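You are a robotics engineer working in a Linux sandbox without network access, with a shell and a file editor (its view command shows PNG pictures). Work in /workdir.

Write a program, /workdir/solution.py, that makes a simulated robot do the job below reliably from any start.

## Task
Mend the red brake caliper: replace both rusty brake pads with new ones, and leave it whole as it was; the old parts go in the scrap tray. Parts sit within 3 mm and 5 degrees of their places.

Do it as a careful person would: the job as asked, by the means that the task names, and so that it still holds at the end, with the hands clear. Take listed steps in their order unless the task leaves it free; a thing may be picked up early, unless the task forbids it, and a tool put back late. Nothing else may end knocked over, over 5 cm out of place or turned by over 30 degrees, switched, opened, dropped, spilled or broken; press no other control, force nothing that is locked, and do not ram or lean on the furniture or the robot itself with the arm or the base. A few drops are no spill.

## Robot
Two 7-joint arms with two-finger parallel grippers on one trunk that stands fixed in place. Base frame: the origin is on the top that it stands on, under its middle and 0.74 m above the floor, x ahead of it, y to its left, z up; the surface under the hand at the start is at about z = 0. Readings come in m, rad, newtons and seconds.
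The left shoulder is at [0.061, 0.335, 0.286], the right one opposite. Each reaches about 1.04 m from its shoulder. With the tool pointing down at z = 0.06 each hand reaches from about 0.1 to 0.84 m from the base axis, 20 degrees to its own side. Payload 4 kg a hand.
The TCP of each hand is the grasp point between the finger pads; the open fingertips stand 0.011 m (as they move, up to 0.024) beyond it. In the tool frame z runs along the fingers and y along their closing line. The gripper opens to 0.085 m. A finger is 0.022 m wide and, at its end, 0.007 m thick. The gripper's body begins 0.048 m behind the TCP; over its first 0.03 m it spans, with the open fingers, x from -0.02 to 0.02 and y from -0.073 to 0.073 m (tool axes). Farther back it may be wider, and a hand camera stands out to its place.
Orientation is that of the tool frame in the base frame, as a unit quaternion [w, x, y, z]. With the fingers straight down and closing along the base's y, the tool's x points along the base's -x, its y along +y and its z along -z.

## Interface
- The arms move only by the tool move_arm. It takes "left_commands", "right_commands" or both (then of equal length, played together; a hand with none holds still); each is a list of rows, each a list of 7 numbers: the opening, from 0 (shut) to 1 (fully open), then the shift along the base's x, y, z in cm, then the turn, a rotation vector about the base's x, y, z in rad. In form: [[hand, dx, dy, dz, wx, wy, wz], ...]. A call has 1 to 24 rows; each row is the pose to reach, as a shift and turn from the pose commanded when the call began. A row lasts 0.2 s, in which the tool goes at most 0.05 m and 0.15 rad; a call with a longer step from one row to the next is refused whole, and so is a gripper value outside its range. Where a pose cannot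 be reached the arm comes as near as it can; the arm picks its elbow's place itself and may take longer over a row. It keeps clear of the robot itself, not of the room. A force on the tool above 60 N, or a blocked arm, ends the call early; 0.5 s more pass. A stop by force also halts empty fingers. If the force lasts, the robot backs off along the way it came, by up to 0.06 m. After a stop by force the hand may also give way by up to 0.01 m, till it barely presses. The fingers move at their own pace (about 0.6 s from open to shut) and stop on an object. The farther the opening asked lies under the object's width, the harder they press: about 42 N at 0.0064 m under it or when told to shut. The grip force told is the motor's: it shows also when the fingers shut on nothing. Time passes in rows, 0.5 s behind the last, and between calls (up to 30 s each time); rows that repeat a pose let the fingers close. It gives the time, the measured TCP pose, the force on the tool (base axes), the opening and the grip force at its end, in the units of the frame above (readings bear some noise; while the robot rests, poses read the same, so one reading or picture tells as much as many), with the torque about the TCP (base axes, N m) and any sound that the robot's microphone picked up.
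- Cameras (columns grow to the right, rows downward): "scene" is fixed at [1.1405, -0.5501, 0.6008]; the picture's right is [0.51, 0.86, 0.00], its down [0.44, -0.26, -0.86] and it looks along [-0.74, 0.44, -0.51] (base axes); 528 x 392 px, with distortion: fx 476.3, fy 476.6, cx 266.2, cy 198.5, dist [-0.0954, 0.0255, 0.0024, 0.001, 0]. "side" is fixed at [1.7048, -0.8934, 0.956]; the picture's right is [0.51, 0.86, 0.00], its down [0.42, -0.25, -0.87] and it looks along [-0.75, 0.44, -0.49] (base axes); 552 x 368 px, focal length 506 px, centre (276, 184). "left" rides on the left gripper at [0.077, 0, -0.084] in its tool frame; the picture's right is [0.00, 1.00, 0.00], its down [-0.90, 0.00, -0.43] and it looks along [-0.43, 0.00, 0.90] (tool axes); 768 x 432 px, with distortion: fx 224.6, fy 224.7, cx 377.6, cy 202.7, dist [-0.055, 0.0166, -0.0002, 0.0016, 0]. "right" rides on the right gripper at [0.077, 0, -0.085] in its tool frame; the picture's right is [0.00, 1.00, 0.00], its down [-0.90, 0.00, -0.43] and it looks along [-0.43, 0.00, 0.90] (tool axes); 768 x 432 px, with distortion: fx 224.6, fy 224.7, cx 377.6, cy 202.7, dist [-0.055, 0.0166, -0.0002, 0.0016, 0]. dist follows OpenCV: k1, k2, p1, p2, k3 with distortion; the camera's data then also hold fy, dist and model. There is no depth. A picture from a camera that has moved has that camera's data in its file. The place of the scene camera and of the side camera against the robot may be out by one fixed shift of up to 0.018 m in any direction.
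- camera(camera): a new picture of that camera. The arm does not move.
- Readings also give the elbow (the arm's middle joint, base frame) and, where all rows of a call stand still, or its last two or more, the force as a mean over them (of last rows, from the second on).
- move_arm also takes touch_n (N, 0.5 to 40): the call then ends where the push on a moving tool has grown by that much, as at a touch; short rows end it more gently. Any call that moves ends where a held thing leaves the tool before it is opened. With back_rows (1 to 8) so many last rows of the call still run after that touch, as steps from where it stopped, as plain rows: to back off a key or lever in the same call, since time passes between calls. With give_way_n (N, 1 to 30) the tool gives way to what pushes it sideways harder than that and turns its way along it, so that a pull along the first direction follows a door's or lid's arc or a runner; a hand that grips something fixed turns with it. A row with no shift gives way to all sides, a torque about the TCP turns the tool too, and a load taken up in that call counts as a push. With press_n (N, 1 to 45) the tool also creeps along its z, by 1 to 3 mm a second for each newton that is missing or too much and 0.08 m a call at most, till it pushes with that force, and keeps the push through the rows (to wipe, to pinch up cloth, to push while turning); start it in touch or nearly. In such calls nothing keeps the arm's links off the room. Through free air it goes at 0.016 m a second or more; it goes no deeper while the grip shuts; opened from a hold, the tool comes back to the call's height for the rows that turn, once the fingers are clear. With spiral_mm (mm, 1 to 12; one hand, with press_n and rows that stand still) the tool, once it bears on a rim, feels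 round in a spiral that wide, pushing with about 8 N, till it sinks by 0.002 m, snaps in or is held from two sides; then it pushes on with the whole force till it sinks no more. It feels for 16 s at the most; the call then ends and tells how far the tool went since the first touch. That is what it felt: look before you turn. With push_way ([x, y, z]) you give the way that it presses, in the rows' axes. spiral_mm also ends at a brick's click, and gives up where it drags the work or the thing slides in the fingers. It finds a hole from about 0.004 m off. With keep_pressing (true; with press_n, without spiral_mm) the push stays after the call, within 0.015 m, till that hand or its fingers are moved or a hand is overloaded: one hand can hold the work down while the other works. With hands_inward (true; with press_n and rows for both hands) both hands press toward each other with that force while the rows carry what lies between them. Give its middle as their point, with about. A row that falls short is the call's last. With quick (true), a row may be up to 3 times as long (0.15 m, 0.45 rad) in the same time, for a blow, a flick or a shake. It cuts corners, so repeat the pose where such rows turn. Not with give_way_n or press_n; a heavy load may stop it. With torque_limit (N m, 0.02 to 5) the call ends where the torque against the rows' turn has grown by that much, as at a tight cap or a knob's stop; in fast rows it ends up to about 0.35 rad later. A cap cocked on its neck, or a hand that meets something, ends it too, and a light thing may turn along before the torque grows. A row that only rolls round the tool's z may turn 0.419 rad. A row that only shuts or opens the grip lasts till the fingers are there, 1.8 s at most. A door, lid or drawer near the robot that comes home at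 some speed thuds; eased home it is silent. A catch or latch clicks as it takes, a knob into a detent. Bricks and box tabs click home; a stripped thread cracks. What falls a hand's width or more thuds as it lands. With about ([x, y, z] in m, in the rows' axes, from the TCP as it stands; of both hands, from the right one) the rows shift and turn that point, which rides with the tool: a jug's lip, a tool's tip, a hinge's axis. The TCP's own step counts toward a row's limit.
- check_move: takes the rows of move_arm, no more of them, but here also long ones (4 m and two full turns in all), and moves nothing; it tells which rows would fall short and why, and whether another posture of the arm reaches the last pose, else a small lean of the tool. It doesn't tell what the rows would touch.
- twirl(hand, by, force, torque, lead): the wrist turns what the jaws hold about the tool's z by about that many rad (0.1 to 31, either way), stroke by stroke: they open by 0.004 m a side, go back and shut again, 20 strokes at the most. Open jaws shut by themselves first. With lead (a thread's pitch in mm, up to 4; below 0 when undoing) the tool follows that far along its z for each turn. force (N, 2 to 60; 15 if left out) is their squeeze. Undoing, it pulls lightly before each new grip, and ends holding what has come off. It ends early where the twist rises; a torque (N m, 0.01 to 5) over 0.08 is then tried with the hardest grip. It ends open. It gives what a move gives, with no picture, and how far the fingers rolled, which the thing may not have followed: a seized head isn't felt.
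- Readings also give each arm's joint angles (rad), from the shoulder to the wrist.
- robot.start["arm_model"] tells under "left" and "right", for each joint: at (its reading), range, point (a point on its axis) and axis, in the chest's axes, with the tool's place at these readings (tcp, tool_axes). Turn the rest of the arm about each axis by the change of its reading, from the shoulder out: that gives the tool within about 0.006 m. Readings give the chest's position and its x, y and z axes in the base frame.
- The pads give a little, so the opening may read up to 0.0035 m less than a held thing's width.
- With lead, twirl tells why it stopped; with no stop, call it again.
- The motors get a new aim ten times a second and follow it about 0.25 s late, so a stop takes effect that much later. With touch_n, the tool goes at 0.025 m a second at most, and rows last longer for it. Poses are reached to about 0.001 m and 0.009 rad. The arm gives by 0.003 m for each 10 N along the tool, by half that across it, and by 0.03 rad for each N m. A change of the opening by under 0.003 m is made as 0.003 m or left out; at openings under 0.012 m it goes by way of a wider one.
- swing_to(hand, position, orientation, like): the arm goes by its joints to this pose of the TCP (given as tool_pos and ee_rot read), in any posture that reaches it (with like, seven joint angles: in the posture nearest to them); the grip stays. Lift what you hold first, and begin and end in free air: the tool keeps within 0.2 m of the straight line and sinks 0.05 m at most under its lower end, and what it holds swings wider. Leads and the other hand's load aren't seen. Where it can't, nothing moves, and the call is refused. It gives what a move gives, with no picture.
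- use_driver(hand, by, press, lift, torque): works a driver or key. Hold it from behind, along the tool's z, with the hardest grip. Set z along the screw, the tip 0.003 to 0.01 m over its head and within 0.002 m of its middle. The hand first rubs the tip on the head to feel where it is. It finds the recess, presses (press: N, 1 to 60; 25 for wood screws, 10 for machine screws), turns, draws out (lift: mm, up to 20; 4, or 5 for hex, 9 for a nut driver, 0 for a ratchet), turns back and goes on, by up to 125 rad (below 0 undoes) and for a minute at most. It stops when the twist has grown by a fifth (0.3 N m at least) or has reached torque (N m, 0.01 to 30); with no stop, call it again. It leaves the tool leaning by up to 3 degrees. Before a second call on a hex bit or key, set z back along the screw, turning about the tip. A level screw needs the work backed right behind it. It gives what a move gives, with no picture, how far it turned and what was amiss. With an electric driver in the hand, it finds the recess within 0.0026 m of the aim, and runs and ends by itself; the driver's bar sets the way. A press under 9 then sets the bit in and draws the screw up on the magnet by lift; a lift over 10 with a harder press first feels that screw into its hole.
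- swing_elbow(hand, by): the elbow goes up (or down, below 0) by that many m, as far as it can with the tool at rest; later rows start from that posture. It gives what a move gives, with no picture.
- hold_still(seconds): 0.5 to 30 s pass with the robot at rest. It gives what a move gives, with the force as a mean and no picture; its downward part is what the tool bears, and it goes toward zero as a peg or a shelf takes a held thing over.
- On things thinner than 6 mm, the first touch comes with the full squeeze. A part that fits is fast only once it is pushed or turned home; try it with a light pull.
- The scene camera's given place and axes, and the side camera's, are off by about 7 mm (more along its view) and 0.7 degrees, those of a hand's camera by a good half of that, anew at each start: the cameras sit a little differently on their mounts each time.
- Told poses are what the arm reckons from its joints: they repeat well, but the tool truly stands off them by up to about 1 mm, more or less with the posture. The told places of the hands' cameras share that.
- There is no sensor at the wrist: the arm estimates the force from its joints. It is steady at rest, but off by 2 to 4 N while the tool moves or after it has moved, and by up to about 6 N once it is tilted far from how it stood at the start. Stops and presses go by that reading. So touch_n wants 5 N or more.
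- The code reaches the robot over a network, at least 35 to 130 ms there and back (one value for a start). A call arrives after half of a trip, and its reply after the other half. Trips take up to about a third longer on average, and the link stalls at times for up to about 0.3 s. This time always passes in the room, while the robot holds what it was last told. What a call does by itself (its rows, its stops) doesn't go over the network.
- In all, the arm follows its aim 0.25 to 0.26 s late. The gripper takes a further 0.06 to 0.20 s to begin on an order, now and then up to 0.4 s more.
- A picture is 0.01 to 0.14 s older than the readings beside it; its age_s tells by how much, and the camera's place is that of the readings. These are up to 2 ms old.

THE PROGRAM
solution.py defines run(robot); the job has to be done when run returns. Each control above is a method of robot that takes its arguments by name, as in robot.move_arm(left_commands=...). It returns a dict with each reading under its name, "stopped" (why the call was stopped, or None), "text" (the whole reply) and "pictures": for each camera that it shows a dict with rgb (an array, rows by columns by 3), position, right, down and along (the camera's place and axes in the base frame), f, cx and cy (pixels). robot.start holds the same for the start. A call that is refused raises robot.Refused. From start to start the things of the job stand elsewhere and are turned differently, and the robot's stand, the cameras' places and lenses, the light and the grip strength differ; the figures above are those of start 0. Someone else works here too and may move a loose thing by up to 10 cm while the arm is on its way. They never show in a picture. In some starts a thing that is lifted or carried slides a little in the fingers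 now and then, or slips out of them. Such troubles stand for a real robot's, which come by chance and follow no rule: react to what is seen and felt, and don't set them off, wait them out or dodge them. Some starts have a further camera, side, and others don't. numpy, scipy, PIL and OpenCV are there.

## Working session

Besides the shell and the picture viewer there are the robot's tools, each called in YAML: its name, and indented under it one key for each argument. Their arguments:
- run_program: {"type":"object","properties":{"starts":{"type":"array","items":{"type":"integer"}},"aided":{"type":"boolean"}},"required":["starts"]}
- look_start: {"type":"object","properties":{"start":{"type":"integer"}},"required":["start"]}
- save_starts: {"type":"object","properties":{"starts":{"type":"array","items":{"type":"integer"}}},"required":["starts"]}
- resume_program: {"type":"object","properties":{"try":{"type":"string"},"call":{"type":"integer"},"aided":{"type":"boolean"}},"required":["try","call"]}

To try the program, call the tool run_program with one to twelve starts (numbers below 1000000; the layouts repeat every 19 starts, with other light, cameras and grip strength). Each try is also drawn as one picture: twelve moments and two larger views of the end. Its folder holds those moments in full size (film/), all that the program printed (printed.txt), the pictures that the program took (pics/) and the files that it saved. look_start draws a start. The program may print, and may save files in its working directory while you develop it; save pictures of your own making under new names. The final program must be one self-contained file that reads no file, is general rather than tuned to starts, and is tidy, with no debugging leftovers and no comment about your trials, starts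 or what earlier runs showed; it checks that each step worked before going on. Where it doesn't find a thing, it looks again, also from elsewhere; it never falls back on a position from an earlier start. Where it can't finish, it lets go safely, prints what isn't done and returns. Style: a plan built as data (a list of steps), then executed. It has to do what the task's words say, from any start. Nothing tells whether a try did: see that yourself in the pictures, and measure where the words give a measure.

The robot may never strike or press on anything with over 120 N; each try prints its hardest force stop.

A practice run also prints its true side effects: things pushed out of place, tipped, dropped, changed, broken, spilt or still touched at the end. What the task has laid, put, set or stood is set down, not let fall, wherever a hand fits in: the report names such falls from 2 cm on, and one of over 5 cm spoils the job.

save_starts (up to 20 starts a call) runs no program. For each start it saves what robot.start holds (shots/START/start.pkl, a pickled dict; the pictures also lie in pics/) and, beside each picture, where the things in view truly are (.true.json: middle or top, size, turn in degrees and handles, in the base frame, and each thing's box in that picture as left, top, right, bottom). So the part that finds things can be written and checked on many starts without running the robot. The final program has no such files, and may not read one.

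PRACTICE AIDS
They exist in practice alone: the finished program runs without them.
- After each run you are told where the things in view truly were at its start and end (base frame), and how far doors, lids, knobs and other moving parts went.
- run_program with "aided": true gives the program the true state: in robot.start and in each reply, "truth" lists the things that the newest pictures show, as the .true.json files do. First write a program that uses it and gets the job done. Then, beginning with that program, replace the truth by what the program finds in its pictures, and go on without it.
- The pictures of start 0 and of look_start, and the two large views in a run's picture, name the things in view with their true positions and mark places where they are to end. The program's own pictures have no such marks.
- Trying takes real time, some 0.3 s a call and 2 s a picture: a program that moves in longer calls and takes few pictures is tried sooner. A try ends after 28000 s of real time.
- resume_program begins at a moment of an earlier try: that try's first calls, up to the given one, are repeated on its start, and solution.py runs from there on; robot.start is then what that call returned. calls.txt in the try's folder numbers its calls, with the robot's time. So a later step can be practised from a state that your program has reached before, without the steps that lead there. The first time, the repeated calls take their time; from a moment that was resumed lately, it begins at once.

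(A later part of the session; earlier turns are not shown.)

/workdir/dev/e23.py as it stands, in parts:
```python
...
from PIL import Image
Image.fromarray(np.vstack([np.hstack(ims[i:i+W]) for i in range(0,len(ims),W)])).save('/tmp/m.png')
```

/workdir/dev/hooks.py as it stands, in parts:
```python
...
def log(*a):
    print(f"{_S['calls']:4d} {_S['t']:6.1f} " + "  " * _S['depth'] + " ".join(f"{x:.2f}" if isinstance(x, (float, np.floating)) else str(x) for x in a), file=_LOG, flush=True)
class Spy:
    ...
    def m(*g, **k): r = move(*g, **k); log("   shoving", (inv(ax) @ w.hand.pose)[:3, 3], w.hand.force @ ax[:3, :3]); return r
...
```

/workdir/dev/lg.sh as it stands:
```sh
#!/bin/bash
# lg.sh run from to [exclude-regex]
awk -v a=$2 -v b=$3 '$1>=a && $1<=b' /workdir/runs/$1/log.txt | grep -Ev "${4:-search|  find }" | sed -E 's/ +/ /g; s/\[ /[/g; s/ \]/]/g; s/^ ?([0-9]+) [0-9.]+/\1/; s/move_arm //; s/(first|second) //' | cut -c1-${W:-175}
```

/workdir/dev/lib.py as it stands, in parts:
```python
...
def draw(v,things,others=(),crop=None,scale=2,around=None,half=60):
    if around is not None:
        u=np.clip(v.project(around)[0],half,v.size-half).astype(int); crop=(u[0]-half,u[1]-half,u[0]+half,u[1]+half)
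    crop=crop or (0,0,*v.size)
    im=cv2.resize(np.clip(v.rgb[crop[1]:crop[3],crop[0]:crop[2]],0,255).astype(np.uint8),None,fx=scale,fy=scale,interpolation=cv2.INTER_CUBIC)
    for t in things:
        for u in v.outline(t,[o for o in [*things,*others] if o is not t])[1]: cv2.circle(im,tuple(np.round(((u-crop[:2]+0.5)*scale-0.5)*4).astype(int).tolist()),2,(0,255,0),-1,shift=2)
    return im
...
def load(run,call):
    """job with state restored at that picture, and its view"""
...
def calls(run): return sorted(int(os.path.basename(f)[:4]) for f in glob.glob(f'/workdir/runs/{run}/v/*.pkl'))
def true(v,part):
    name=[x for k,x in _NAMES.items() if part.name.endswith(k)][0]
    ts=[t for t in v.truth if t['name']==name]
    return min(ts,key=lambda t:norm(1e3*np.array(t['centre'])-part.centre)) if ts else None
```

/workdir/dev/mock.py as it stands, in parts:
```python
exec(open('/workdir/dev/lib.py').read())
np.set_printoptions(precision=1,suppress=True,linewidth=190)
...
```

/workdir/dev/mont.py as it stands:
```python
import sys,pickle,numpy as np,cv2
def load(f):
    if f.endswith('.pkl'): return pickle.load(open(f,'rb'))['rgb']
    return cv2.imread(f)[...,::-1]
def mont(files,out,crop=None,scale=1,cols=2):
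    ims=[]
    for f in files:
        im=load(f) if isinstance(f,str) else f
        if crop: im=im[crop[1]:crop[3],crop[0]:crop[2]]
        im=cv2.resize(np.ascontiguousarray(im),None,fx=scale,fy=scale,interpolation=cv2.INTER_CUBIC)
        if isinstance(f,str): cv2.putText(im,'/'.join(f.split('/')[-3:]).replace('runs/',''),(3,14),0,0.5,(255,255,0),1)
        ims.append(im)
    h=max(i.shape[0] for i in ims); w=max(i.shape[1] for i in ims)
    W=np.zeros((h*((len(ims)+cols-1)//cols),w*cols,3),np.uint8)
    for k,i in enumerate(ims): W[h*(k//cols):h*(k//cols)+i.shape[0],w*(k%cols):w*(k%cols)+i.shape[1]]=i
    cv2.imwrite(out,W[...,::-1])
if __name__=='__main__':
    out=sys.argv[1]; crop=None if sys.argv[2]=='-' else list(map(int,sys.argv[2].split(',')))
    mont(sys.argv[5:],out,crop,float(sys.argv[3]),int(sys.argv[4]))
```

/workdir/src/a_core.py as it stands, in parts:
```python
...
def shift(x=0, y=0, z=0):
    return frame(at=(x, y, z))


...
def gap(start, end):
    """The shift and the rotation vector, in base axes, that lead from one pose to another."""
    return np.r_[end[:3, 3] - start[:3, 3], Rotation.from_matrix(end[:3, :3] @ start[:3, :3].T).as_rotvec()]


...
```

run_program:
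  starts: [133,134,139,141,144,147,148,151]
  aided: true

```text
start 133: the program ran to its end; ended at 432 s after 192 calls; force stops 0; side effects: none; picture: runs/028_start133/film.png
truly, at the start (base frame, m): new brake pad middle [0.198, -0.155, 0.036], turned 0.0 degrees; new brake pad middle [0.262, -0.155, 0.036], turned 0.0 degrees; cross spring middle [0.47, -0.135, 0.095], turned 0.0 degrees; pad pin middle [0.472, -0.162, 0.096], turned -92.0 degrees; pad pin middle [0.472, -0.108, 0.096], turned -92.0 degrees; pin clip middle [0.429, -0.135, 0.106], turned 0.0 degrees; rusty brake pad middle [0.448, -0.135, 0.072], turned 0.0 degrees; rusty brake pad middle [0.492, -0.135, 0.072], turned 180.0 degrees; scrap top [0.729, -0.093, 0.004], turned -26.0 degrees; leaflet middle [0.569, 0.152, 0.133], turned -4.0 degrees
truly, at the end (base frame, m): new brake pad middle [0.198, -0.155, 0.036], turned 0.0 degrees; new brake pad middle [0.262, -0.155, 0.036], turned 0.0 degrees; cross spring middle [0.47, -0.135, 0.095], turned 0.0 degrees; pad pin middle [0.417, -0.065, 0.041], turned -75.0 degrees; pad pin middle [0.472, -0.108, 0.096], turned -90.0 degrees; pin clip middle [0.66, -0.221, 0.003], turned -151.0 degrees; rusty brake pad middle [0.448, -0.136, 0.072], turned 0.0 degrees; rusty brake pad middle [0.492, -0.135, 0.072], turned 180.0 degrees; scrap top [0.729, -0.093, 0.004], turned -26.0 degrees; leaflet middle [0.569, 0.152, 0.133], turned -4.0 degrees
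ne 1342, in find
    if self.measure(part, self.worker.look(part.centre, 170, 4 if place else sides, part)):
       ~~~~~~~~~~~~^^^^^^^^^^^^^^^^^^^^^^^^^^^^^^^^^^^^^^^^^^^^^^^^^^^^^^^^^^^^^^^^^^^^^^^
  File "solution.py", line 1692, in g
    try: r = f(self, *a, **k)
             ~^^^^^^^^^^^^^^^
  File "solution.py", line 1368, in measure
    search(part, views, others, [believed, *(pose for pose in landings if pose is not None)], np.eye(3), 4 * FREE, is_free)
    ~~~~~~^^^^^^^^^^^^^^^^^^^^^^^^^^^^^^^^^^^^^^^^^^^^^^^^^^^^^^^^^^^^^^^^^^^^^^^^^^^^^^^^^^^^^^^^^^^^^^^^^^^^^^^^^^^^^^^^^
  File "solution.py", line 1723, in search
    r = _search(thing, *a, **k); log("  search", thing.name, *r, show(thing)); return r
  File "solution.py", line 520, in search
    gains = weigh(poses.reshape(-1, 4, 4))[:, 0].reshape(len(best), tries)
ValueError: cannot reshape array of size 1 into shape (1,160)

start 134: the program ran to its end; ended at 1796 s after 894 calls; force stops 0; side effects: none; picture: runs/028_start134/film.png
truly, at the start (base frame, m): new brake pad middle [0.145, 0.202, 0.036], turned -90.0 degrees; new brake pad middle [0.145, 0.138, 0.036], turned -90.0 degrees; cross spring middle [0.165, -0.07, 0.095], turned -90.0 degrees; pad pin middle [0.138, -0.072, 0.096], turned 178.0 degrees; pad pin middle [0.192, -0.072, 0.096], turned 178.0 degrees; pin clip middle [0.165, -0.029, 0.106], turned -90.0 degrees; rusty brake pad middle [0.165, -0.048, 0.072], turned -90.0 degrees; rusty brake pad middle [0.165, -0.092, 0.072], turned 90.0 degrees; scrap top [0.224, -0.352, 0.004], turned -105.0 degrees; leaflet middle [0.43, 0.022, 0.133], turned -89.0 degrees; scrap tray middle [0.224, -0.352, 0.015], turned -105.0 degrees
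truly, at the end (base frame, m): new brake pad middle [0.165, -0.051, 0.072], turned -90.0 degrees; new brake pad middle [0.165, -0.089, 0.072], turned 90.0 degrees; cross spring middle [0.166, -0.07, 0.095], turned -91.0 degrees; pad pin middle [0.138, -0.072, 0.096], turned 0.0 degrees; pad pin middle [0.192, -0.072, 0.096], turned 0.0 degrees; pin clip middle [0.261, 0.481, 0.003], turned -94.0 degrees; rusty brake pad middle [0.225, -0.39, 0.008], turned 86.0 degrees; rusty brake pad middle [0.231, -0.325, 0.008], turned -114.0 degrees; scrap top [0.224, -0.352, 0.004], turned -105.0 degrees
Stopped, because the clip was not found. Not done: snap the clip on.

start 139: the program ran to its end; ended at 2022 s after 790 calls; force stops 0; side effects: none; picture: runs/028_start139/film.png
truly, at the start (base frame, m): new brake pad middle [0.802, 0.155, 0.036], turned 180.0 degrees; new brake pad middle [0.738, 0.155, 0.036], turned 180.0 degrees; cross spring middle [0.53, 0.135, 0.095], turned 180.0 degrees; pad pin middle [0.528, 0.162, 0.096], turned 88.0 degrees; pad pin middle [0.528, 0.108, 0.096], turned 88.0 degrees; pin clip middle [0.571, 0.135, 0.106], turned 180.0 degrees; rusty brake pad middle [0.552, 0.135, 0.072], turned 180.0 degrees; rusty brake pad middle [0.508, 0.135, 0.072], turned 0.0 degrees; scrap top [0.256, 0.244, 0.004], turned -162.0 degrees; leaflet middle [0.57, -0.138, 0.133], turned -169.0 degrees; scrap tray middle [0.256, 0.244, 0.015], turned -162.0 degrees
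truly, at the end (base frame, m): new brake pad middle [0.802, 0.155, 0.036], turned 180.0 degrees; new brake pad middle [0.738, 0.155, 0.036], turned 180.0 degrees; cross spring middle [0.281, 0.04, 0.012], turned 30.0 degrees; pad pin middle [0.326, 0.162, 0.004], turned 147.0 degrees; pad pin middle [0.441, 0.059, 0.011], turned 153.0 degrees; pin clip middle [0.841, 0.28, 0.003], turned -2.0 degrees; rusty brake pad middle [0.551, 0.136, 0.072], turned 178.0 degrees; rusty brake pad middle [0.511, 0.132, 0.09], turned -3.0 degrees; scrap top [0.256, 0.244, 0.004], turned -162.0 degrees; scrap tray middle [0.256, 0.244, 0.015], turned -162.0 degrees; leaflet middle [0.57, -0.138, 0.133], turned -169.0 degrees
Stopped, because there is no way to move the first old pad. Not done: scrap the first old pad; scrap the second old pad; fit the first new pad; fit the second new pad; put the spring back; push the first pin home; push the second pin home; snap the clip on.

start 141: the program ran to its end; ended at 2185 s after 1011 calls; force stops 0; side effects: none; picture: runs/028_start141/film.png
truly, at the start (base frame, m): new brake pad middle [0.802, 0.155, 0.036], turned 180.0 degrees; new brake pad middle [0.738, 0.155, 0.036], turned 180.0 degrees; cross spring middle [0.53, 0.135, 0.095], turned 180.0 degrees; pad pin middle [0.528, 0.162, 0.096], turned 88.0 degrees; pad pin middle [0.528, 0.108, 0.096], turned 88.0 degrees; pin clip middle [0.571, 0.135, 0.106], turned 180.0 degrees; rusty brake pad middle [0.552, 0.135, 0.072], turned 180.0 degrees; rusty brake pad middle [0.508, 0.135, 0.072], turned 0.0 degrees; scrap top [0.292, 0.253, 0.004], turned -170.0 degrees; leaflet middle [0.605, -0.166, 0.133], turned -166.0 degrees; scrap tray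 middle [0.292, 0.253, 0.015], turned -170.0 degrees
truly, at the end (base frame, m): new brake pad middle [0.549, 0.134, 0.072], turned 180.0 degrees; new brake pad middle [0.511, 0.135, 0.072], turned 0.0 degrees; cross spring middle [0.531, 0.135, 0.095], turned -180.0 degrees; pad pin middle [0.528, 0.162, 0.096], turned -90.0 degrees; pad pin middle [0.697, 0.163, 0.004], turned -9.0 degrees; pin clip middle [0.26, -0.099, 0.003], turned -105.0 degrees; rusty brake pad middle [0.334, 0.246, 0.008], turned -177.0 degrees; rusty brake pad middle [0.262, 0.253, 0.008], turned 98.0 degrees; scrap top [0.292, 0.253, 0.004], turned -170.0 degrees; scrap tray middle [0.292, 0.253, 0.015], turned -170.0 degrees; leaflet middle [0.605, -0.166, 0.133], turned -166.0 degrees
Stopped, because there is no way to move the second pin. Not done: push the second pin home; snap the clip on.

start 144: the program ran to its end; ended at 1536 s after 716 calls; force stops 0; side effects: none; picture: runs/028_start144/film.png
truly, at the start (base frame, m): new brake pad middle [0.198, -0.155, 0.036], turned 0.0 degrees; new brake pad middle [0.262, -0.155, 0.036], turned 0.0 degrees; cross spring middle [0.47, -0.135, 0.095], turned 0.0 degrees; pad pin middle [0.472, -0.162, 0.096], turned -92.0 degrees; pad pin middle [0.472, -0.108, 0.096], turned -92.0 degrees; pin clip middle [0.429, -0.135, 0.106], turned 0.0 degrees; rusty brake pad middle [0.448, -0.135, 0.072], turned 0.0 degrees; rusty brake pad middle [0.492, -0.135, 0.072], turned 180.0 degrees; scrap top [0.748, -0.127, 0.004], turned -6.0 degrees; leaflet middle [0.352, 0.15, 0.133], turned 12.0 degrees
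truly, at the end (base frame, m): new brake pad middle [0.489, -0.134, 0.072], turned 180.0 degrees; new brake pad middle [0.451, -0.135, 0.072], turned 0.0 degrees; cross spring middle [0.691, -0.286, 0.012], turned 164.0 degrees; pad pin middle [0.621, -0.039, 0.004], turned -7.0 degrees; pad pin middle [0.339, -0.201, 0.004], turned -8.0 degrees; pin clip middle [0.604, -0.298, 0.003], turned -164.0 degrees; rusty brake pad middle [0.708, -0.137, 0.008], turned -10.0 degrees; rusty brake pad middle [0.78, -0.122, 0.008], turned 84.0 degrees; scrap top [0.748, -0.127, 0.004], turned -6.0 degrees; scrap tray middle [0.748, -0.127, 0.015], turned -6.0 degrees; leaflet middle [0.352, 0.15, 0.133], turned 12.0 degrees
Stopped, because the arm cannot get there. Not done: put the spring back; push the first pin home; push the second pin home; snap the clip on.

start 147: the program ran to its end; ended at 2830 s after 1369 calls; force stops 0; side effects: none; picture: runs/028_start147/film.png
truly, at the start (base frame, m): new brake pad middle [0.198, -0.155, 0.036], turned 0.0 degrees; new brake pad middle [0.262, -0.155, 0.036], turned 0.0 degrees; cross spring middle [0.47, -0.135, 0.095], turned 0.0 degrees; pad pin middle [0.472, -0.162, 0.096], turned -92.0 degrees; pad pin middle [0.472, -0.108, 0.096], turned -92.0 degrees; pin clip middle [0.429, -0.135, 0.106], turned 0.0 degrees; rusty brake pad middle [0.448, -0.135, 0.072], turned 0.0 degrees; rusty brake pad middle [0.492, -0.135, 0.072], turned 180.0 degrees; scrap top [0.678, -0.209, 0.004], turned -26.0 degrees; leaflet middle [0.4, 0.131, 0.133], turned -1.0 degrees; scrap tray middle [0.678, -0.209, 0.015], turned -26.0 degrees
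truly, at the end (base frame, m): new brake pad middle [0.489, -0.135, 0.072], turned 180.0 degrees; new brake pad middle [0.451, -0.135, 0.072], turned 0.0 degrees; cross spring middle [0.47, -0.135, 0.095], turned 0.0 degrees; pad pin middle [0.471, -0.162, 0.096], turned -89.0 degrees; pad pin middle [0.471, -0.108, 0.096], turned -90.0 degrees; pin clip middle [0.721, -0.08, 0.003], turned 60.0 degrees; rusty brake pad middle [0.639, -0.209, 0.012], turned 18.0 degrees; rusty brake pad middle [0.71, -0.209, 0.008], turned 69.0 degrees; scrap top [0.675, -0.212, 0.004], turned -26.0 degrees; leaflet middle [0.4, 0.131, 0.133], turned -1.0 degrees; scrap tray middle [0.675, -0.212, 0.015], turned -26.0 degrees
Stopped, because the clip slipped out of the fingers. Not done: snap the clip on.

start 148: the program ran to its end; ended at 2275 s after 966 calls; force stops 0; side effects: none; picture: runs/028_start148/film.png
truly, at the start (base frame, m): new brake pad middle [0.145, 0.202, 0.036], turned -90.0 degrees; new brake pad middle [0.145, 0.138, 0.036], turned -90.0 degrees; cross spring middle [0.165, -0.07, 0.095], turned -90.0 degrees; pad pin middle [0.138, -0.072, 0.096], turned 178.0 degrees; pad pin middle [0.192, -0.072, 0.096], turned 178.0 degrees; pin clip middle [0.165, -0.029, 0.106], turned -90.0 degrees; rusty brake pad middle [0.165, -0.048, 0.072], turned -90.0 degrees; rusty brake pad middle [0.165, -0.092, 0.072], turned 90.0 degrees; scrap top [0.22, -0.335, 0.004], turned -69.0 degrees; leaflet middle [0.418, 0.055, 0.133], turned -69.0 degrees
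truly, at the end (base frame, m): new brake pad middle [0.166, -0.051, 0.072], turned -90.0 degrees; new brake pad middle [0.165, -0.089, 0.072], turned 90.0 degrees; cross spring middle [0.166, -0.07, 0.095], turned -90.0 degrees; pad pin middle [0.13, -0.151, 0.082], turned 135.0 degrees; pad pin middle [0.36, -0.32, 0.004], turned 27.0 degrees; pin clip middle [0.5, -0.48, 0.003], turned 120.0 degrees; rusty brake pad middle [0.192, -0.312, 0.013], turned -158.0 degrees; rusty brake pad middle [0.247, -0.354, 0.008], turned 25.0 degrees; scrap top [0.22, -0.335, 0.004], turned -69.0 degrees; leaflet middle [0.418, 0.055, 0.133], turned -69.0 degrees
Stopped, because there is no way to move the first pin. Not done: push the first pin home; push the second pin home; snap the clip on.

start 151: the program ran to its end; ended at 1471 s after 768 calls; force stops 0; side effects: none; picture: runs/028_start151/film.png
truly, at the start (base frame, m): new brake pad middle [0.802, 0.155, 0.036], turned 180.0 degrees; new brake pad middle [0.738, 0.155, 0.036], turned 180.0 degrees; cross spring middle [0.53, 0.135, 0.095], turned 180.0 degrees; pad pin middle [0.528, 0.162, 0.096], turned 88.0 degrees; pad pin middle [0.528, 0.108, 0.096], turned 88.0 degrees; pin clip middle [0.571, 0.135, 0.106], turned 180.0 degrees; rusty brake pad middle [0.552, 0.135, 0.072], turned 180.0 degrees; rusty brake pad middle [0.508, 0.135, 0.072], turned 0.0 degrees; scrap top [0.256, 0.256, 0.004], turned -154.0 degrees; leaflet middle [0.452, -0.143, 0.133], turned -169.0 degrees; scrap tray middle [0.256, 0.256, 0.015], turned -154.0 degrees
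truly, at the end (base frame, m): new brake pad middle [0.549, 0.136, 0.072], turned 180.0 degrees; new brake pad middle [0.511, 0.135, 0.072], turned 0.0 degrees; cross spring middle [0.531, 0.135, 0.095], turned -180.0 degrees; pad pin middle [0.528, 0.162, 0.096], turned 95.0 degrees; pad pin middle [0.528, 0.108, 0.096], turned -90.0 degrees; pin clip middle [0.571, 0.135, 0.106], turned -180.0 degrees; rusty brake pad middle [0.222, 0.224, 0.008], turned 34.0 degrees; rusty brake pad middle [0.278, 0.279, 0.008], turned 38.0 degrees; scrap top [0.255, 0.258, 0.004], turned -153.0 degrees; leaflet middle [0.452, -0.143, 0.133], turned -169.0 degrees; scrap tray middle [0.255, 0.258, 0.015], turned -153.0 degrees
Both pads are replaced and the caliper is whole again.
```

```bash
cd /workdir && for s in 133 134 139 141 144 147 148 151; do echo "## $s"; grep -E "INJECTED|=====" runs/028_start$s/log.txt | sed -E 's/ +/ /g; s/ cpu.*//; s/^ ?([0-9]+) [0-9.]+/\1/' | awk '/=====/{s=$1; next} {print "  step@" s, $0}'; done
```

```text
## 133
  step@23 40 INJECTED DROP clip [ 418.1 -134. 170. ]
  step@82 135 INJECTED DROP first pin [422. -47.9 125.5]
## 134
  step@805 822 INJECTED DROP clip [260. 435.8 60.5]
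## 139
  step@177 256 INJECTED DROP second pin [404.1 107. 167.5]
  step@422 439 INJECTED DROP first old pad [507.8 133.9 159.4]
## 141
  step@264 283 INJECTED DROP first old pad [508.9 134.3 191.6]
  step@402 421 INJECTED DROP second new pad [657.2 257.1 99.7]
  step@559 577 INJECTED DROP spring [258. 109.8 65. ]
  step@620 638 INJECTED DROP first pin [386.8 99.3 54.9]
  step@733 753 INJECTED DROP second pin [629.1 165. 113.5]
## 144
  step@202 218 INJECTED DROP spring [ 538.2 -151.1 173.6]
  step@282 302 INJECTED DROP second old pad [ 451.5 -134.9 167.1]
  step@424 530 INJECTED DROP spring [ 732.7 -250. 66.5]
## 147
  step@251 269 INJECTED DROP second old pad [ 447.2 -135.4 167.3]
  step@383 399 INJECTED DROP spring [647.7 -70.2 118.7]
  step@519 538 INJECTED DROP second pin [ 486.6 -256.7 98.3]
  step@659 860 INJECTED DROP clip [708.5 -98. 70.9]
## 148
  step@317 337 INJECTED DROP first old pad [164.4 -92.2 167.3]
  step@454 499 INJECTED DROP second new pad [ 403.3 -237.7 229.2]
## 151
  step@122 178 INJECTED DROP second pin [600.4 99.3 147.9]
```

```bash
cd /workdir && dev/lg.sh 028_start133 140 200 'search|  fit|judge|  find|^ |!' | head -30
```

```text
(no output)
```

```bash
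cd /workdir && cat > dev/lq.sh <<'E'
#!/bin/bash
# lq.sh run from to [include-regex]
awk -v a=$2 -v b=$3 '$1>=a && $1<=b' /workdir/runs/$1/log.txt | grep -E "${4:-measure|choose|grasped|MISHAP|release|INJECTED|REFUSED|=====|slow}" | sed -E 's/ +/ /g; s/\[ /[/g; s/ \]/]/g; s/^ ?([0-9]+) [0-9.]+/\1/; s/move_arm //; s/(first|second) //; s/true yaw/ty/; s/([0-9]{2,})\.[0-9]*/\1/g; s/ q \[.*//' | cut -c1-${W:-130} | uniq -f1 -c | sed -E 's/^ +1 //'
E
chmod +x dev/lq.sh; echo 133; dev/lq.sh 028_start133 135 200; echo 134; dev/lq.sh 028_start134 805 900; echo 139;  dev/lq.sh 028_start139 256 470 | head -40
```

```text
133
135 INJECTED DROP pin [422 -47 125]
137 MISHAP in go the pin slipped out of the fingers
147 measure pin False [414 -84 69] ypr [69 -10 0.] seat [-56 77 -26] err [-2.1 -19 28] ty -75 tilt 137
159 measure pin True [38 -47 63] ypr [6.8 -21 0.] err [-378 17 22] ty -75 tilt 137
      3 159 choose: none
159 MISHAP in put_aside there is no way to move the pin
166 measure pin False [43 -33 56] ypr [38 -28 -0.] err [-373 31 15] ty -75 tilt 137
183 measure pin False [52 -10 57] ypr [93 13 0.] err [-364 54 16] ty -75 tilt 137
134
805 measure pin True [192 -70 95] ypr [-89 0. 0.] seat [-0.6 0. 0.] err [0.6 1.6 -0.1] ty 0.0 tilt 89
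805 ===== snap the clip on cpu 77 pics 87
808 measure clip True [260 459 3.] ypr [-89 90 0.] err [0.1 0.7 -0.] ty -90 tilt 90
808 choose grip [-20 0. 24] [5. -0. -8.7] w 20 cost 0.12 goal [165 -28 106] tool z [0. -5. -8.7]
821 grasped clip [259 435 22] w 19
822 INJECTED DROP clip [260 435 60]
824 MISHAP in take the clip slipped out of the fingers
830 measure clip False [259 456 38] ypr [-155 88 -64] err [-1.6 -24 35] ty -94 tilt 90
841 measure clip False [-98 72 21] ypr [-160 -57 137] err [-359 -408 18] ty -94 tilt 90
851 measure clip False [264 476 8.1] ypr [176 70 74] err [3.4 -4.7 5.1] ty -94 tilt 90
863 measure clip False [-118 -41 -18] ypr [179 49 6.9] err [-379 -522 -21] ty -94 tilt 90
876 measure clip False [276 454 23] ypr [-85 46 -62] err [15 -26 20] ty -94 tilt 90
892 measure clip False [-15 8.7 229] ypr [145 32 88] err [-276 -472 226] ty -94 tilt 90
892 MISHAP in find the clip was not found
139
256 INJECTED DROP pin [404 107 167]
258 MISHAP in draw the pin slipped out of the fingers
268 measure pin False [531 96 256] ypr [-74 -57 -0.] err [90 37 245] ty 153 tilt 96
279 measure pin False [765 -48 20] ypr [-76 -5.1 0.] err [324 -107 9.6] ty 153 tilt 96
293 measure pin True [-0.7 55 89] ypr [177 -53 0.] err [-326 -106 85] ty 147 tilt 88
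      3 293 choose: none
293 MISHAP in put_aside there is no way to move the pin
299 measure pin False [7.8 50 114] ypr [16 -1.7 -0.] err [-318 -111 110] ty 147 tilt 88
309 measure pin True [4.2 12 239] ypr [178 -48 0.] err [-321 -150 235] ty 147 tilt 88
309 choose grip [-25 0. 17] [2.6 -0. -9.7] w 6 cost 4.25 goal [660 220 4.4] tool z [0. 2.9 -9.6]
319 MISHAP in grasp the fingers missed the pin
328 measure pin True [28 -14 344] ypr [-15 25 0.] err [-297 -176 340] ty 147 tilt 88
328 choose grip [3. 0. 17] [-0. -0. -10] w 6 cost 0.76 goal [660 200 4.4] tool z [0. 0.3 -10]
330 MISHAP in take the pin is not where it was
340 measure pin False [-0.5 4.3 353] ypr [-8.5 46 0.] err [-326 -157 349] ty 147 tilt 88
349 measure pin True [40 62 93] ypr [3.1 -36 0.] err [-286 -100 89] ty 147 tilt 88
      3 349 choose: none
349 MISHAP in put_aside there is no way to move the pin
357 measure pin False [-26 70 183] ypr [92 4.9 0.] err [-352 -92 179] ty 147 tilt 88
375 measure pin False [-0.5 37 103] ypr [-17 43 0.] err [-326 -124 99] ty 147 tilt 88
396 measure pin True [326 161 4.4] ypr [54 -1.7 -0.] err [-0. -0.1 0.4] ty 147 tilt 88
396 ===== lift the spring off cpu 92 pics 81
401 measure spring True [529 134 95] ypr [-179 0. 0.] seat [0. 0. 0.] err [0.8 -0.1 0.2] ty -176 tilt 0
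401 choose grip [0. 0. 34] [0. -0. -10] w 14 cost 0.00 goal [280 40 0.] tool z [0. 0. -10]
409 grasped spring [529 135 118] w 14
416 release spring [280 40 11] ypr [30 0.1 -0.4] [0.2 0.1 0.8]
422 measure spring True [280 40 11] ypr [30 0. 0.] err [-0.3 0.4 -0.6] ty 30 tilt 0
422 ===== scrap the old pad cpu 96 pics 85
427 measure old pad True [507 134 72] ypr [0.2 0. 0.] seat [0. 0. 0.] err [-0.2 -0.1 0.5] ty 0.0 tilt 0
430 choose grip [4. -0. 57] [0. 0. -10] w 8 cost 0.00 goal [269 295 14] tool z [-2.3 6.7 -7.1]
438 grasped old pad [508 134 97] w 8.00
439 INJECTED DROP old pad [507 133 159]
441 ! [507 134 159] [0.7 -1.2 -0.1] stopped in row 1 (left hand): the held thing left the tool; the commanded pose is now the meas
441 MISHAP in take the old pad slipped out of the fingers
452 measure old pad True [511 131 89] ypr [-2.5 -3. -46] seat [3.2 -27 26] err [0. -0.9 -1.] ty -3.0 tilt 47
      8 455 choose: none
455 MISHAP in put_aside there is no way to move the old pad
466 measure old pad True [511 131 89] ypr [-2.9 -2.8 -47] seat [3. -27 26] err [0. -0.9 -0.8] ty -3.0 tilt 47
      8 469 choose: none
469 MISHAP in put_aside there is no way to move the old pad
```

```bash
cd /workdir && cat > dev/views.py <<'E'
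# views.py "run:from:to:part" ... : crops around the true place of the part in each picture of the range
exec(open('/workdir/dev/lib.py').read())
ims=[]; H=int(os.environ.get('H',70)); W=int(os.environ.get('W',7)); SC=float(os.environ.get('SC',1.4))
for a in sys.argv[1:]:
    run,c0,c1,name=a.split(':')[:4]; ref=None
    for c in [c for c in calls(run) if int(c0)<=c<=int(c1)]:
        job,v=load(run,c); p=job.parts[name]
        if ref is not None: p.pose=shift(*ref-p.middle)
        elif len(a.split(':'))>4: p.pose=shift(*np.array(eval(a.split(':')[4]))-p.middle)
        t=true(v,p)
        if t and ref is None: ref=1e3*np.array(t['centre'])
        if ref is None: continue
        im=draw(v,[],around=ref,half=H,scale=SC); cv2.putText(im,f'{c} {norm(v.pose[:3,3]-ref):.0f}',(3,14),0,0.45,(255,255,0),1); ims.append(im)
ims+=[ims[0]*0]*(-len(ims)%W)
from PIL import Image
Image.fromarray(np.vstack([np.hstack(ims[i:i+W]) for i in range(0,len(ims),W)])).save('/tmp/m.png')
E
python3 dev/views.py "028_start133:138:154:first pin:417,-65,41" "028_start134:825:837:clip" "028_start139:259:275:second pin:441,59,11" "028_start139:442:452:first old pad"
```

```text
(no output)
```

View /tmp/m.png

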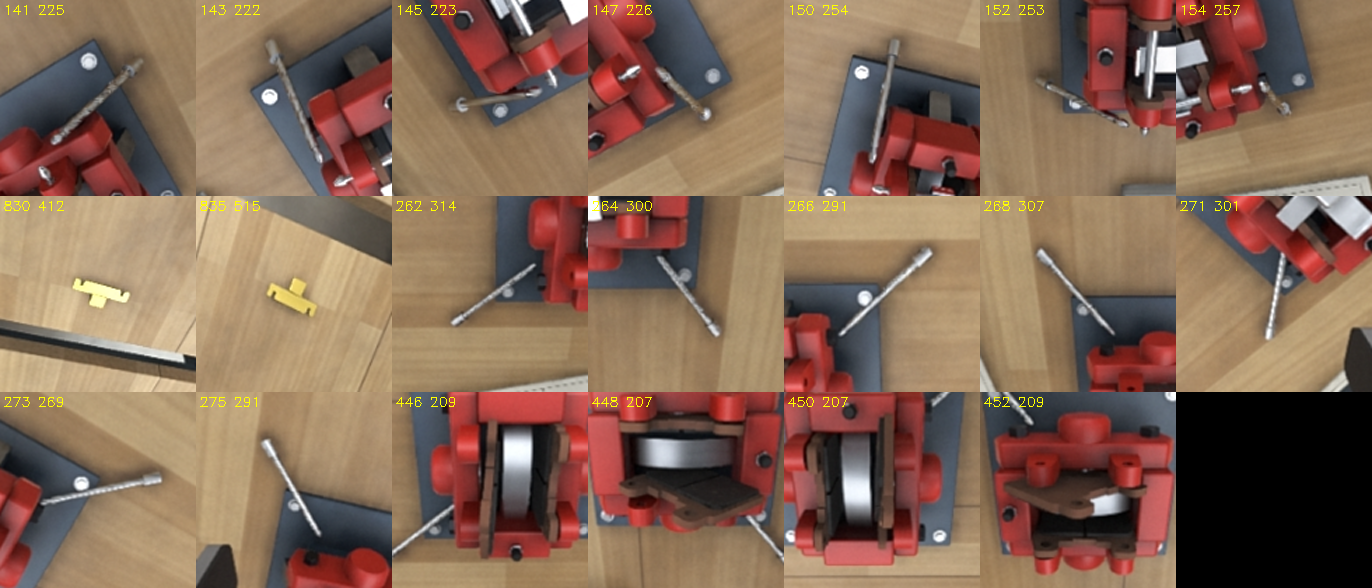

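```bash
cd /workdir && echo 141; dev/lq.sh 028_start141 753 850 | head -16; echo 144; dev/lq.sh 028_start144 424 600 'measure|choose|grasped|MISHAP|release|INJECTED|REFUSED|out of reach'| head -42
```

```text
141
753 INJECTED DROP pin [629 165 113]
755 MISHAP in go the pin slipped out of the fingers
766 measure pin True [697 162 4.4] ypr [81 -1.7 0.] err [0.9 -0.4 0.4] ty -9.0 tilt 88
      4 766 choose: none
766 MISHAP in put_aside there is no way to move the pin
777 measure pin True [697 162 4.2] ypr [81 -1.7 0.] err [0.5 -0.5 0.2] ty -9.0 tilt 88
      4 777 choose: none
777 MISHAP in put_aside there is no way to move the pin
788 measure pin True [697 162 4.2] ypr [81 -1.7 0.] err [0.5 -0.6 0.2] ty -9.0 tilt 88
      4 788 choose: none
788 MISHAP in put_aside there is no way to move the pin
799 measure pin True [697 162 4.2] ypr [81 -1.7 -0.] err [0.5 -0.8 0.2] ty -9.0 tilt 88
      4 799 choose: none
799 MISHAP in put_aside there is no way to move the pin
810 measure pin True [697 162 4.3] ypr [81 -1.7 0.] err [0.7 -0.5 0.3] ty -9.0 tilt 88
      4 810 choose: none
144
424 measure new pad True [450 -135 72] ypr [-0. 0. 0.] seat [-0. 0. 0.] err [-0.1 -0.3 0.5] ty 0.0 tilt 0
429 measure spring True [741 -268 20] ypr [-67 14 -15] err [1.3 -0.5 8.2] ty 113 tilt 180
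429 choose: none
429 choose grip [0. -6.2 32] [0. 3.4 -9.4] w 14 cost 1.50 goal [700 -260 0.] tool z [2.4 -2.4 -9.4]
441 MISHAP in grasp the fingers missed the spring
451 measure spring True [736 -257 19] ypr [-67 -4.3 0.9] err [0.3 0.9 7.6] ty 113 tilt 180
451 choose grip [-0. 0. 34] [-0. 0. -10] w 14 cost 0.00 goal [469 -135 84] tool z [-0. 0. -10]
462 MISHAP in grasp the fingers missed the spring
473 measure spring True [738 -258 19] ypr [-69 -1.3 0.] 
473 choose grip [0. 0. 34] [0. 0. -10] w 14 cost 0.00 goal [469 -135 84] tool z [0. 0. -10]
484 MISHAP in grasp the fingers missed the spring
494 measure spring True [738 -259 21] ypr [-70 2.3 -4.1] err [0. -0.1 9.9] ty 111 tilt 180
494 choose grip [0. 0. 34] [-0. -0. -10] w 14 cost 1.55 goal [469 -135 84] tool z [-0. -0. -10]
506 MISHAP in grasp the fingers missed the spring
517 measure spring True [737 -258 19] ypr [-69 -11 -0.1] err [-0.4 0.4 7.3] ty 111 tilt 180
517 choose grip [-6.2 0. 32] [3.4 -0. -9.4] w 14 cost 1.01 goal [469 -135 84] tool z [3.4 -0. -9.4]
529 grasped spring [734 -248 40] w 13
530 INJECTED DROP spring [732 -250 66]
532 MISHAP in take the spring slipped out of the fingers
542 measure spring True [744 -261 14] ypr [-68 15 -3.9] err [1.3 -2.4 1.9] ty 112 tilt 142
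542 choose grip [-6.2 0. 32] [3.4 0. -9.4] w 14 cost 2.67 goal [469 -135 84] tool z [3.4 -0. -9.4]
552 MISHAP in grasp the way down is blocked
561 measure spring True [742 -263 16] ypr [-67 16 -1.1] err [0.8 -2.2 3.3] ty 113 tilt 142
561 choose grip [-6.2 0. 32] [3.4 -0. -9.4] w 14 cost 2.78 goal [469 -135 84] tool z [3.4 -0. -9.4]
574 grasped spring [745 -264 40] w 15
580 MISHAP in go the arm cannot get there
582 choose grip [-4.8 -0. 35] [3.4 -0. -9.4] w 14 cost 0 goal [469 -135 84] tool z [3.4 -0. -9.4]
585 MISHAP in go the arm cannot get there
587 choose grip [-4.8 -0. 35] [3.4 -0. -9.4] w 14 cost 0 goal [469 -135 84] tool z [3.4 -0. -9.4]
590 MISHAP in go the arm cannot get there
592 choose grip [-4.8 -0. 35] [3.4 -0. -9.4] w 14 cost 0 goal [469 -135 84] tool z [3.4 -0. -9.4]
595 MISHAP in go the arm cannot get there
597 choose grip [-4.8 -0. 35] [3.4 -0. -9.4] w 14 cost 0 goal [469 -135 84] tool z [-3.4 0. -9.4]
```

```bash
cd /workdir && echo 147; dev/lq.sh 028_start147 659 960 | head -48; echo 148; dev/lq.sh 028_start148 560 800 | tail -n +8 | head -30
```

```text
147
659 measure pin True [470 -107 95] ypr [0.2 0. 0.] seat [-0.1 -0. 0.] err [-0.1 0.5 -0.1] ty -90 tilt 90
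659 ===== snap the clip on cpu 94 pics 99
665 measure clip True [781 -40 1.6] ypr [75 88 -164] err [-0.9 -0.2 -1.4] ty -121 tilt 90
665 choose: none
665 choose grip [-25 -0.1 21] [7.1 0. -7.1] w 20 cost 0.40 goal [720 -80 3.] tool z [3.5 6.1 -7.1]
677 grasped clip [770 -58 24] w 20
683 release clip [720 -80 1.2] ypr [75 89 -164] [2.1 1.2 3.]
690 measure clip True [721 -79 3.1] ypr [-120 90 0.] err [0.1 0.4 0.1] ty -120 tilt 90
690 choose: none
690 choose grip [-23 -0. 21] [7.1 0. -7.1] w 20 cost 0.40 goal [760 -100 3.] tool z [3.5 6.1 -7.1]
703 grasped clip [709 -98 24] w 20
709 release clip [759 -99 3.1] ypr [8.5 89 128] [1.3 1.6 2.3]
716 measure clip True [759 -100 3.] ypr [-121 90 0.] err [-0.3 -0.1 -0.] ty -121 tilt 90
716 choose: none
716 choose grip [-23 -0. 21] [7.1 -0. -7.1] w 20 cost 0.40 goal [720 -80 3.] tool z [3.5 6.1 -7.1]
727 grasped clip [748 -118 24] w 20
733 release clip [720 -80 3.2] ypr [79 89 -160] [1.6 1.9 2.1]
740 measure clip True [720 -80 2.9] ypr [-119 90 0.] err [-0.9 -0.1 -0.1] ty -119 tilt 90
740 choose: none
740 choose grip [-23 -0. 21] [7.1 -0. -7.1] w 20 cost 0.40 goal [760 -100 3.] tool z [3.5 6.1 -7.1]
755 grasped clip [710 -99 24] w 20
761 release clip [760 -99 3.] ypr [-160 89 -40] [1.4 2.7 1.5]
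768 measure clip True [760 -99 3.1] ypr [-119 90 0.] err [-0.8 0.2 0.1] ty -120 tilt 90
768 choose: none
768 choose grip [-23 -0. 21] [7.1 0. -7.1] w 20 cost 0.40 goal [720 -80 3.] tool z [3.5 6.1 -7.1]
781 grasped clip [749 -118 24] w 20
787 release clip [719 -80 3.2] ypr [-135 89 -15] [1.3 0.8 1.3]
794 measure clip True [719 -80 2.9] ypr [-119 90 0.] err [-0.3 0.9 -0.1] ty -120 tilt 90
794 choose: none
794 choose grip [-23 -0. 21] [7.1 -0. -7.1] w 20 cost 0.40 goal [760 -100 3.] tool z [3.5 6.1 -7.1]
807 grasped clip [708 -98 24] w 20
813 release clip [761 -100 2.5] ypr [-18 89 101] [0.8 2. 2.2]
820 measure clip True [760 -99 3.1] ypr [-120 90 0.] err [-1.2 1.2 0.1] ty -120 tilt 90
820 choose: none
820 choose grip [-23 -0. 21] [7.1 -0. -7.1] w 20 cost 0.40 goal [720 -80 3.] tool z [3.5 6.1 -7.1]
833 grasped clip [750 -118 24] w 20
839 release clip [720 -80 3.3] ypr [-169 89 -49] [1.2 1.4 2.2]
846 measure clip True [720 -80 3.] ypr [-119 90 0.] err [-0.9 -0. -0.] ty -120 tilt 90
846 choose: none
846 choose grip [-23 -0. 21] [7.1 0. -7.1] w 20 cost 0.40 goal [760 -100 3.] tool z [3.5 6.1 -7.1]
859 grasped clip [709 -98 24] w 20
860 INJECTED DROP clip [708 -98 70]
862 MISHAP in take the clip slipped out of the fingers
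874 measure clip True [736 -64 3.1] ypr [42 90 0.] err [-0.9 0.4 0.1] ty -137 tilt 90
      2 874 choose: none
874 slow choose 17
874 choose grip [-24 0. -1.5] [8.7 0. 5.] w 20 cost 2.00 goal [520 -280 3.] tool z [-3.5 3.5 -8.7]
886 grasped clip [734 -65 25] w 20
148
606 ===== push the pin home cpu 91 pics 100
611 measure pin True [304 -160 4.2] ypr [-88 -1.7 0.] err [1. 0.8 0.2] ty -170 tilt 88
611 choose grip [-1.2 0. 23] [2.6 0. -9.7] w 6 cost 1.25 goal [137 -168 96] tool z [-2. -2.6 -9.4]
623 grasped pin [303 -158 26] w 5.90
638 ! [140 -140 118] [0.2 -0.4 1.2] stopped in row 3 (right hand): the held thing left the tool; the commanded pose is now the mea
638 MISHAP in twist the pin slipped out of the fingers
649 measure pin True [130 -150 81] ypr [-101 16 0.] seat [79 -7.3 -14] err [0.5 0.4 -0.6] ty 135 tilt 107
      4 649 choose: none
649 MISHAP in put_aside there is no way to move the pin
662 measure pin True [130 -150 81] ypr [-101 16 0.] seat [79 -7.4 -14] err [0.4 0.4 -0.6] ty 135 tilt 107
      4 662 choose: none
662 MISHAP in put_aside there is no way to move the pin
675 measure pin True [130 -150 81] ypr [-100 17 0.] seat [79 -7.1 -14] err [0.8 0.2 -0.8] ty 135 tilt 107
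      4 675 choose: none
675 MISHAP in put_aside there is no way to move the pin
692 measure pin True [130 -151 80] ypr [-100 18 0.] seat [79 -7. -15] err [0.8 -0.4 -1.6] ty 135 tilt 107
      4 692 choose: none
692 MISHAP in put_aside there is no way to move the pin
705 measure pin True [130 -151 80] ypr [-100 17 0.] seat [79 -7.1 -16] err [0.7 0. -2.] ty 135 tilt 107
      4 705 choose: none
705 MISHAP in put_aside there is no way to move the pin
718 measure pin True [130 -152 79] ypr [-100 18 0.] seat [80 -7.1 -16] err [0.7 -1.1 -2.3] ty 135 tilt 107
      4 718 choose: none
718 MISHAP in put_aside there is no way to move the pin
735 measure pin True [130 -151 80] ypr [-100 17 0.] seat [79 -7. -15] err [0.8 -0.4 -1.6] ty 135 tilt 107
      4 735 choose: none
735 MISHAP in put_aside there is no way to move the pin
748 measure pin True [130 -151 80] ypr [-100 18 0.] seat [79 -7. -15] err [0.8 -0.1 -1.2] ty 135 tilt 107
      4 748 choose: none
748 MISHAP in put_aside there is no way to move the pin
```

```bash
cd /workdir && W=210 dev/lg.sh 028_start144 574 586 'search|  fit|judge' | head; echo; W=150 dev/lg.sh 028_start148 623 640 'search|  fit|judge'; sed -n '574,586p' runs/028_start144/calls.txt | tr '\n' ';'; ls runs/028_start144
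```

```text
574 grasped spring [745.8 -264.4 40.6] w 15.20 q [0.2 1.2 -0.3 0.7 0.3 1.3 1.2]
580 MISHAP in go the arm cannot get there
580 recover
582 choose grip [-4.8 -0. 35.2] [3.4 -0. -9.4] w 14 cost 0 goal [469.4 -135.3 84.] tool z [3.4 -0. -9.4] q [0.6 0.4 0. 2.1 -0.5 0.4 1.1]
585 MISHAP in go the arm cannot get there
585 recover

623 grasped pin [303.4 -158.8 26.4] w 5.90 q [1. 0.7 -0.2 2.2 -0.2 0.5 -0.7]
630 ! [141.9 -155.3 116.6] [-0.3 -0.8 -0.8] touch 7
632 ! [142. -155.3 117.8] [0.3 -1. 0.] touch 7
632 felt pin [84.6 -0.5 0.2] 7
638 ! [140.8 -140.6 118.6] [0.2 -0.4 1.2] stopped in row 3 (right hand): the held thing left the tool; the commanded pose is now the measured one
638 MISHAP in twist the pin slipped out of the fingers
638 recover
640 find pin
574 1216.0 s move_arm;575 1219.4 s move_arm;576 1224.0 s move_arm;577 1228.6 s move_arm;578 1229.4 s move_arm;579 1230.6 s move_arm;580 1231.8 s move_arm;581 1233.6 s move_arm;582 1234.4 s move_arm;583 1236.1 s move_arm;584 1237.3 s move_arm;585 1238.5 s move_arm;586 1240.3 s move_arm;calls.txt
film
film.png
lines.pkl
log.txt
pics
printed.txt
solution.py
start.pkl
step0.pkl
step1.pkl
step2.pkl
step3.pkl
step4.pkl
step5.pkl
step6.pkl
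step7.pkl
step8.pkl
v
```

```bash
cd /workdir && python3 - <<'E'
from PIL import Image
import glob
a=sorted(glob.glob('runs/028_start144/film/*')); print([x.split('/')[-1] for x in a])
ims=[Image.open(x).convert('RGB').resize((528,392)) for x in a if 'png' in x or 'jpg' in x]
ims=ims[9:11]
o=Image.new('RGB',(528*len(ims),392))
for i,m in enumerate(ims): o.paste(m,(528*i,0))
o.save('/tmp/m.png')
E
dev/lq.sh 028_start144 597 720 | tail -5
```

```text
['00_0s.png', '01_36s.png', '02_110s.png', '03_160s.png', '04_227s.png', '05_356s.png', '06_498s.png', '07_775s.png', '08_914s.png', '09_1071s.png', '10_1322s.png', '11_1536s.png']
699 MISHAP in go the arm cannot get there
701 choose grip [-4.8 -0. 35] [3.4 -0. -9.4] w 14 cost 0 goal [700 -260 0.] tool z [-0.9 -3.3 -9.4]
705 MISHAP in go the arm cannot get there
707 choose grip [-4.8 -0. 35] [3.4 -0. -9.4] w 14 cost 0 goal [700 -280 0.] tool z [3.3 -0.9 -9.4]
711 MISHAP in go the arm cannot get there
```

View /tmp/m.png

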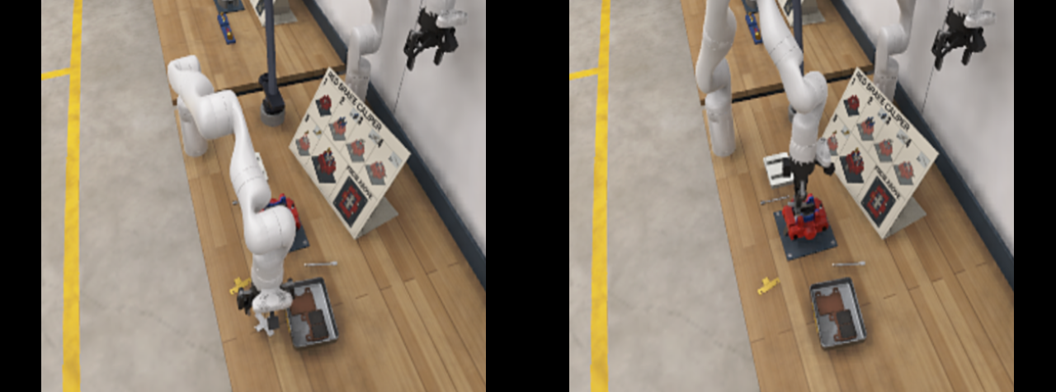

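```bash
cd /workdir && python3 - <<'E'
exec(open('/workdir/dev/lib.py').read())
np.set_printoptions(precision=1)
for run in ['028_start144','027_start121','028_start147']:
    out=[]
    for c in calls(run):
        d=pickle.load(open(f'/workdir/runs/{run}/v/{c:04d}.pkl','rb'))['state']
        g=gap(d['aim'],d['pose']); out.append(f"{c}:{norm(g[:3]):.1f}/{np.degrees(norm(g[3:])):.1f}")
    print(run,' '.join(out[::5]+out[-6:]))
E
```

```text
028_start144 8:0.6/0.3 22:0.6/0.6 53:0.7/0.6 66:0.7/0.7 103:0.4/0.4 141:0.7/0.2 205:0.6/0.2 229:0.7/0.1 242:0.7/0.2 253:0.9/0.1 285:1.0/0.5 310:0.2/0.4 334:0.6/0.5 354:0.4/0.7 393:0.5/0.5 427:1.3/0.2 449:2.6/0.4 471:0.8/0.4 492:0.6/0.3 515:0.9/0.1 540:3.8/0.2 559:1.0/0.4 545:4.7/0.4 555:1.5/0.5 557:1.2/0.2 559:1.0/0.4 561:0.9/0.6 563:1.6/0.6
027_start121 8:0.7/0.6 21:0.4/0.5 55:0.4/0.3 122:1.1/0.3 155:0.6/0.3 192:0.7/0.2 220:0.8/0.2 250:1.0/0.3 278:1.0/0.5 315:0.9/0.3 348:1.0/0.4 385:0.8/0.2 437:0.6/0.8 466:0.7/0.4 529:0.5/0.4 567:0.9/0.3 531:0.6/0.6 533:0.7/0.5 535:1.2/0.5 539:0.2/0.3 567:0.9/0.3 569:0.5/0.2
028_start147 8:1.1/0.5 21:0.8/0.4 51:1.9/0.7 123:1.1/0.4 160:0.5/0.1 217:0.8/0.3 240:0.4/0.4 259:1.3/0.2 284:0.7/0.2 313:0.9/0.6 349:1.1/0.3 383:0.9/0.2 408:0.6/0.4 438:0.7/0.4 449:0.8/0.4 519:1.0/0.3 547:0.6/0.3 577:1.4/0.3 626:1.1/0.6 655:0.3/0.1 669:0.5/0.4 716:1.0/0.1 766:0.8/0.6 797:0.7/0.5 846:0.4/0.2 874:0.7/0.7 904:0.5/0.2 933:1.0/0.3 965:1.1/0.4 995:0.9/0.3 1029:0.7/0.2 1059:0.3/0.2 1091:0.7/0.7 1121:0.3/0.5 1153:1.2/0.3 1183:0.3/0.4 1215:0.7/0.3 1247:0.6/0.3 1281:1.2/0.1 1311:0.3/0.3 1343:1.1/0.3 1315:0.6/0.4 1336:1.0/0.4 1338:0.4/0.5 1341:0.4/0.4 1343:1.1/0.3 1351:1.0/0.3
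```

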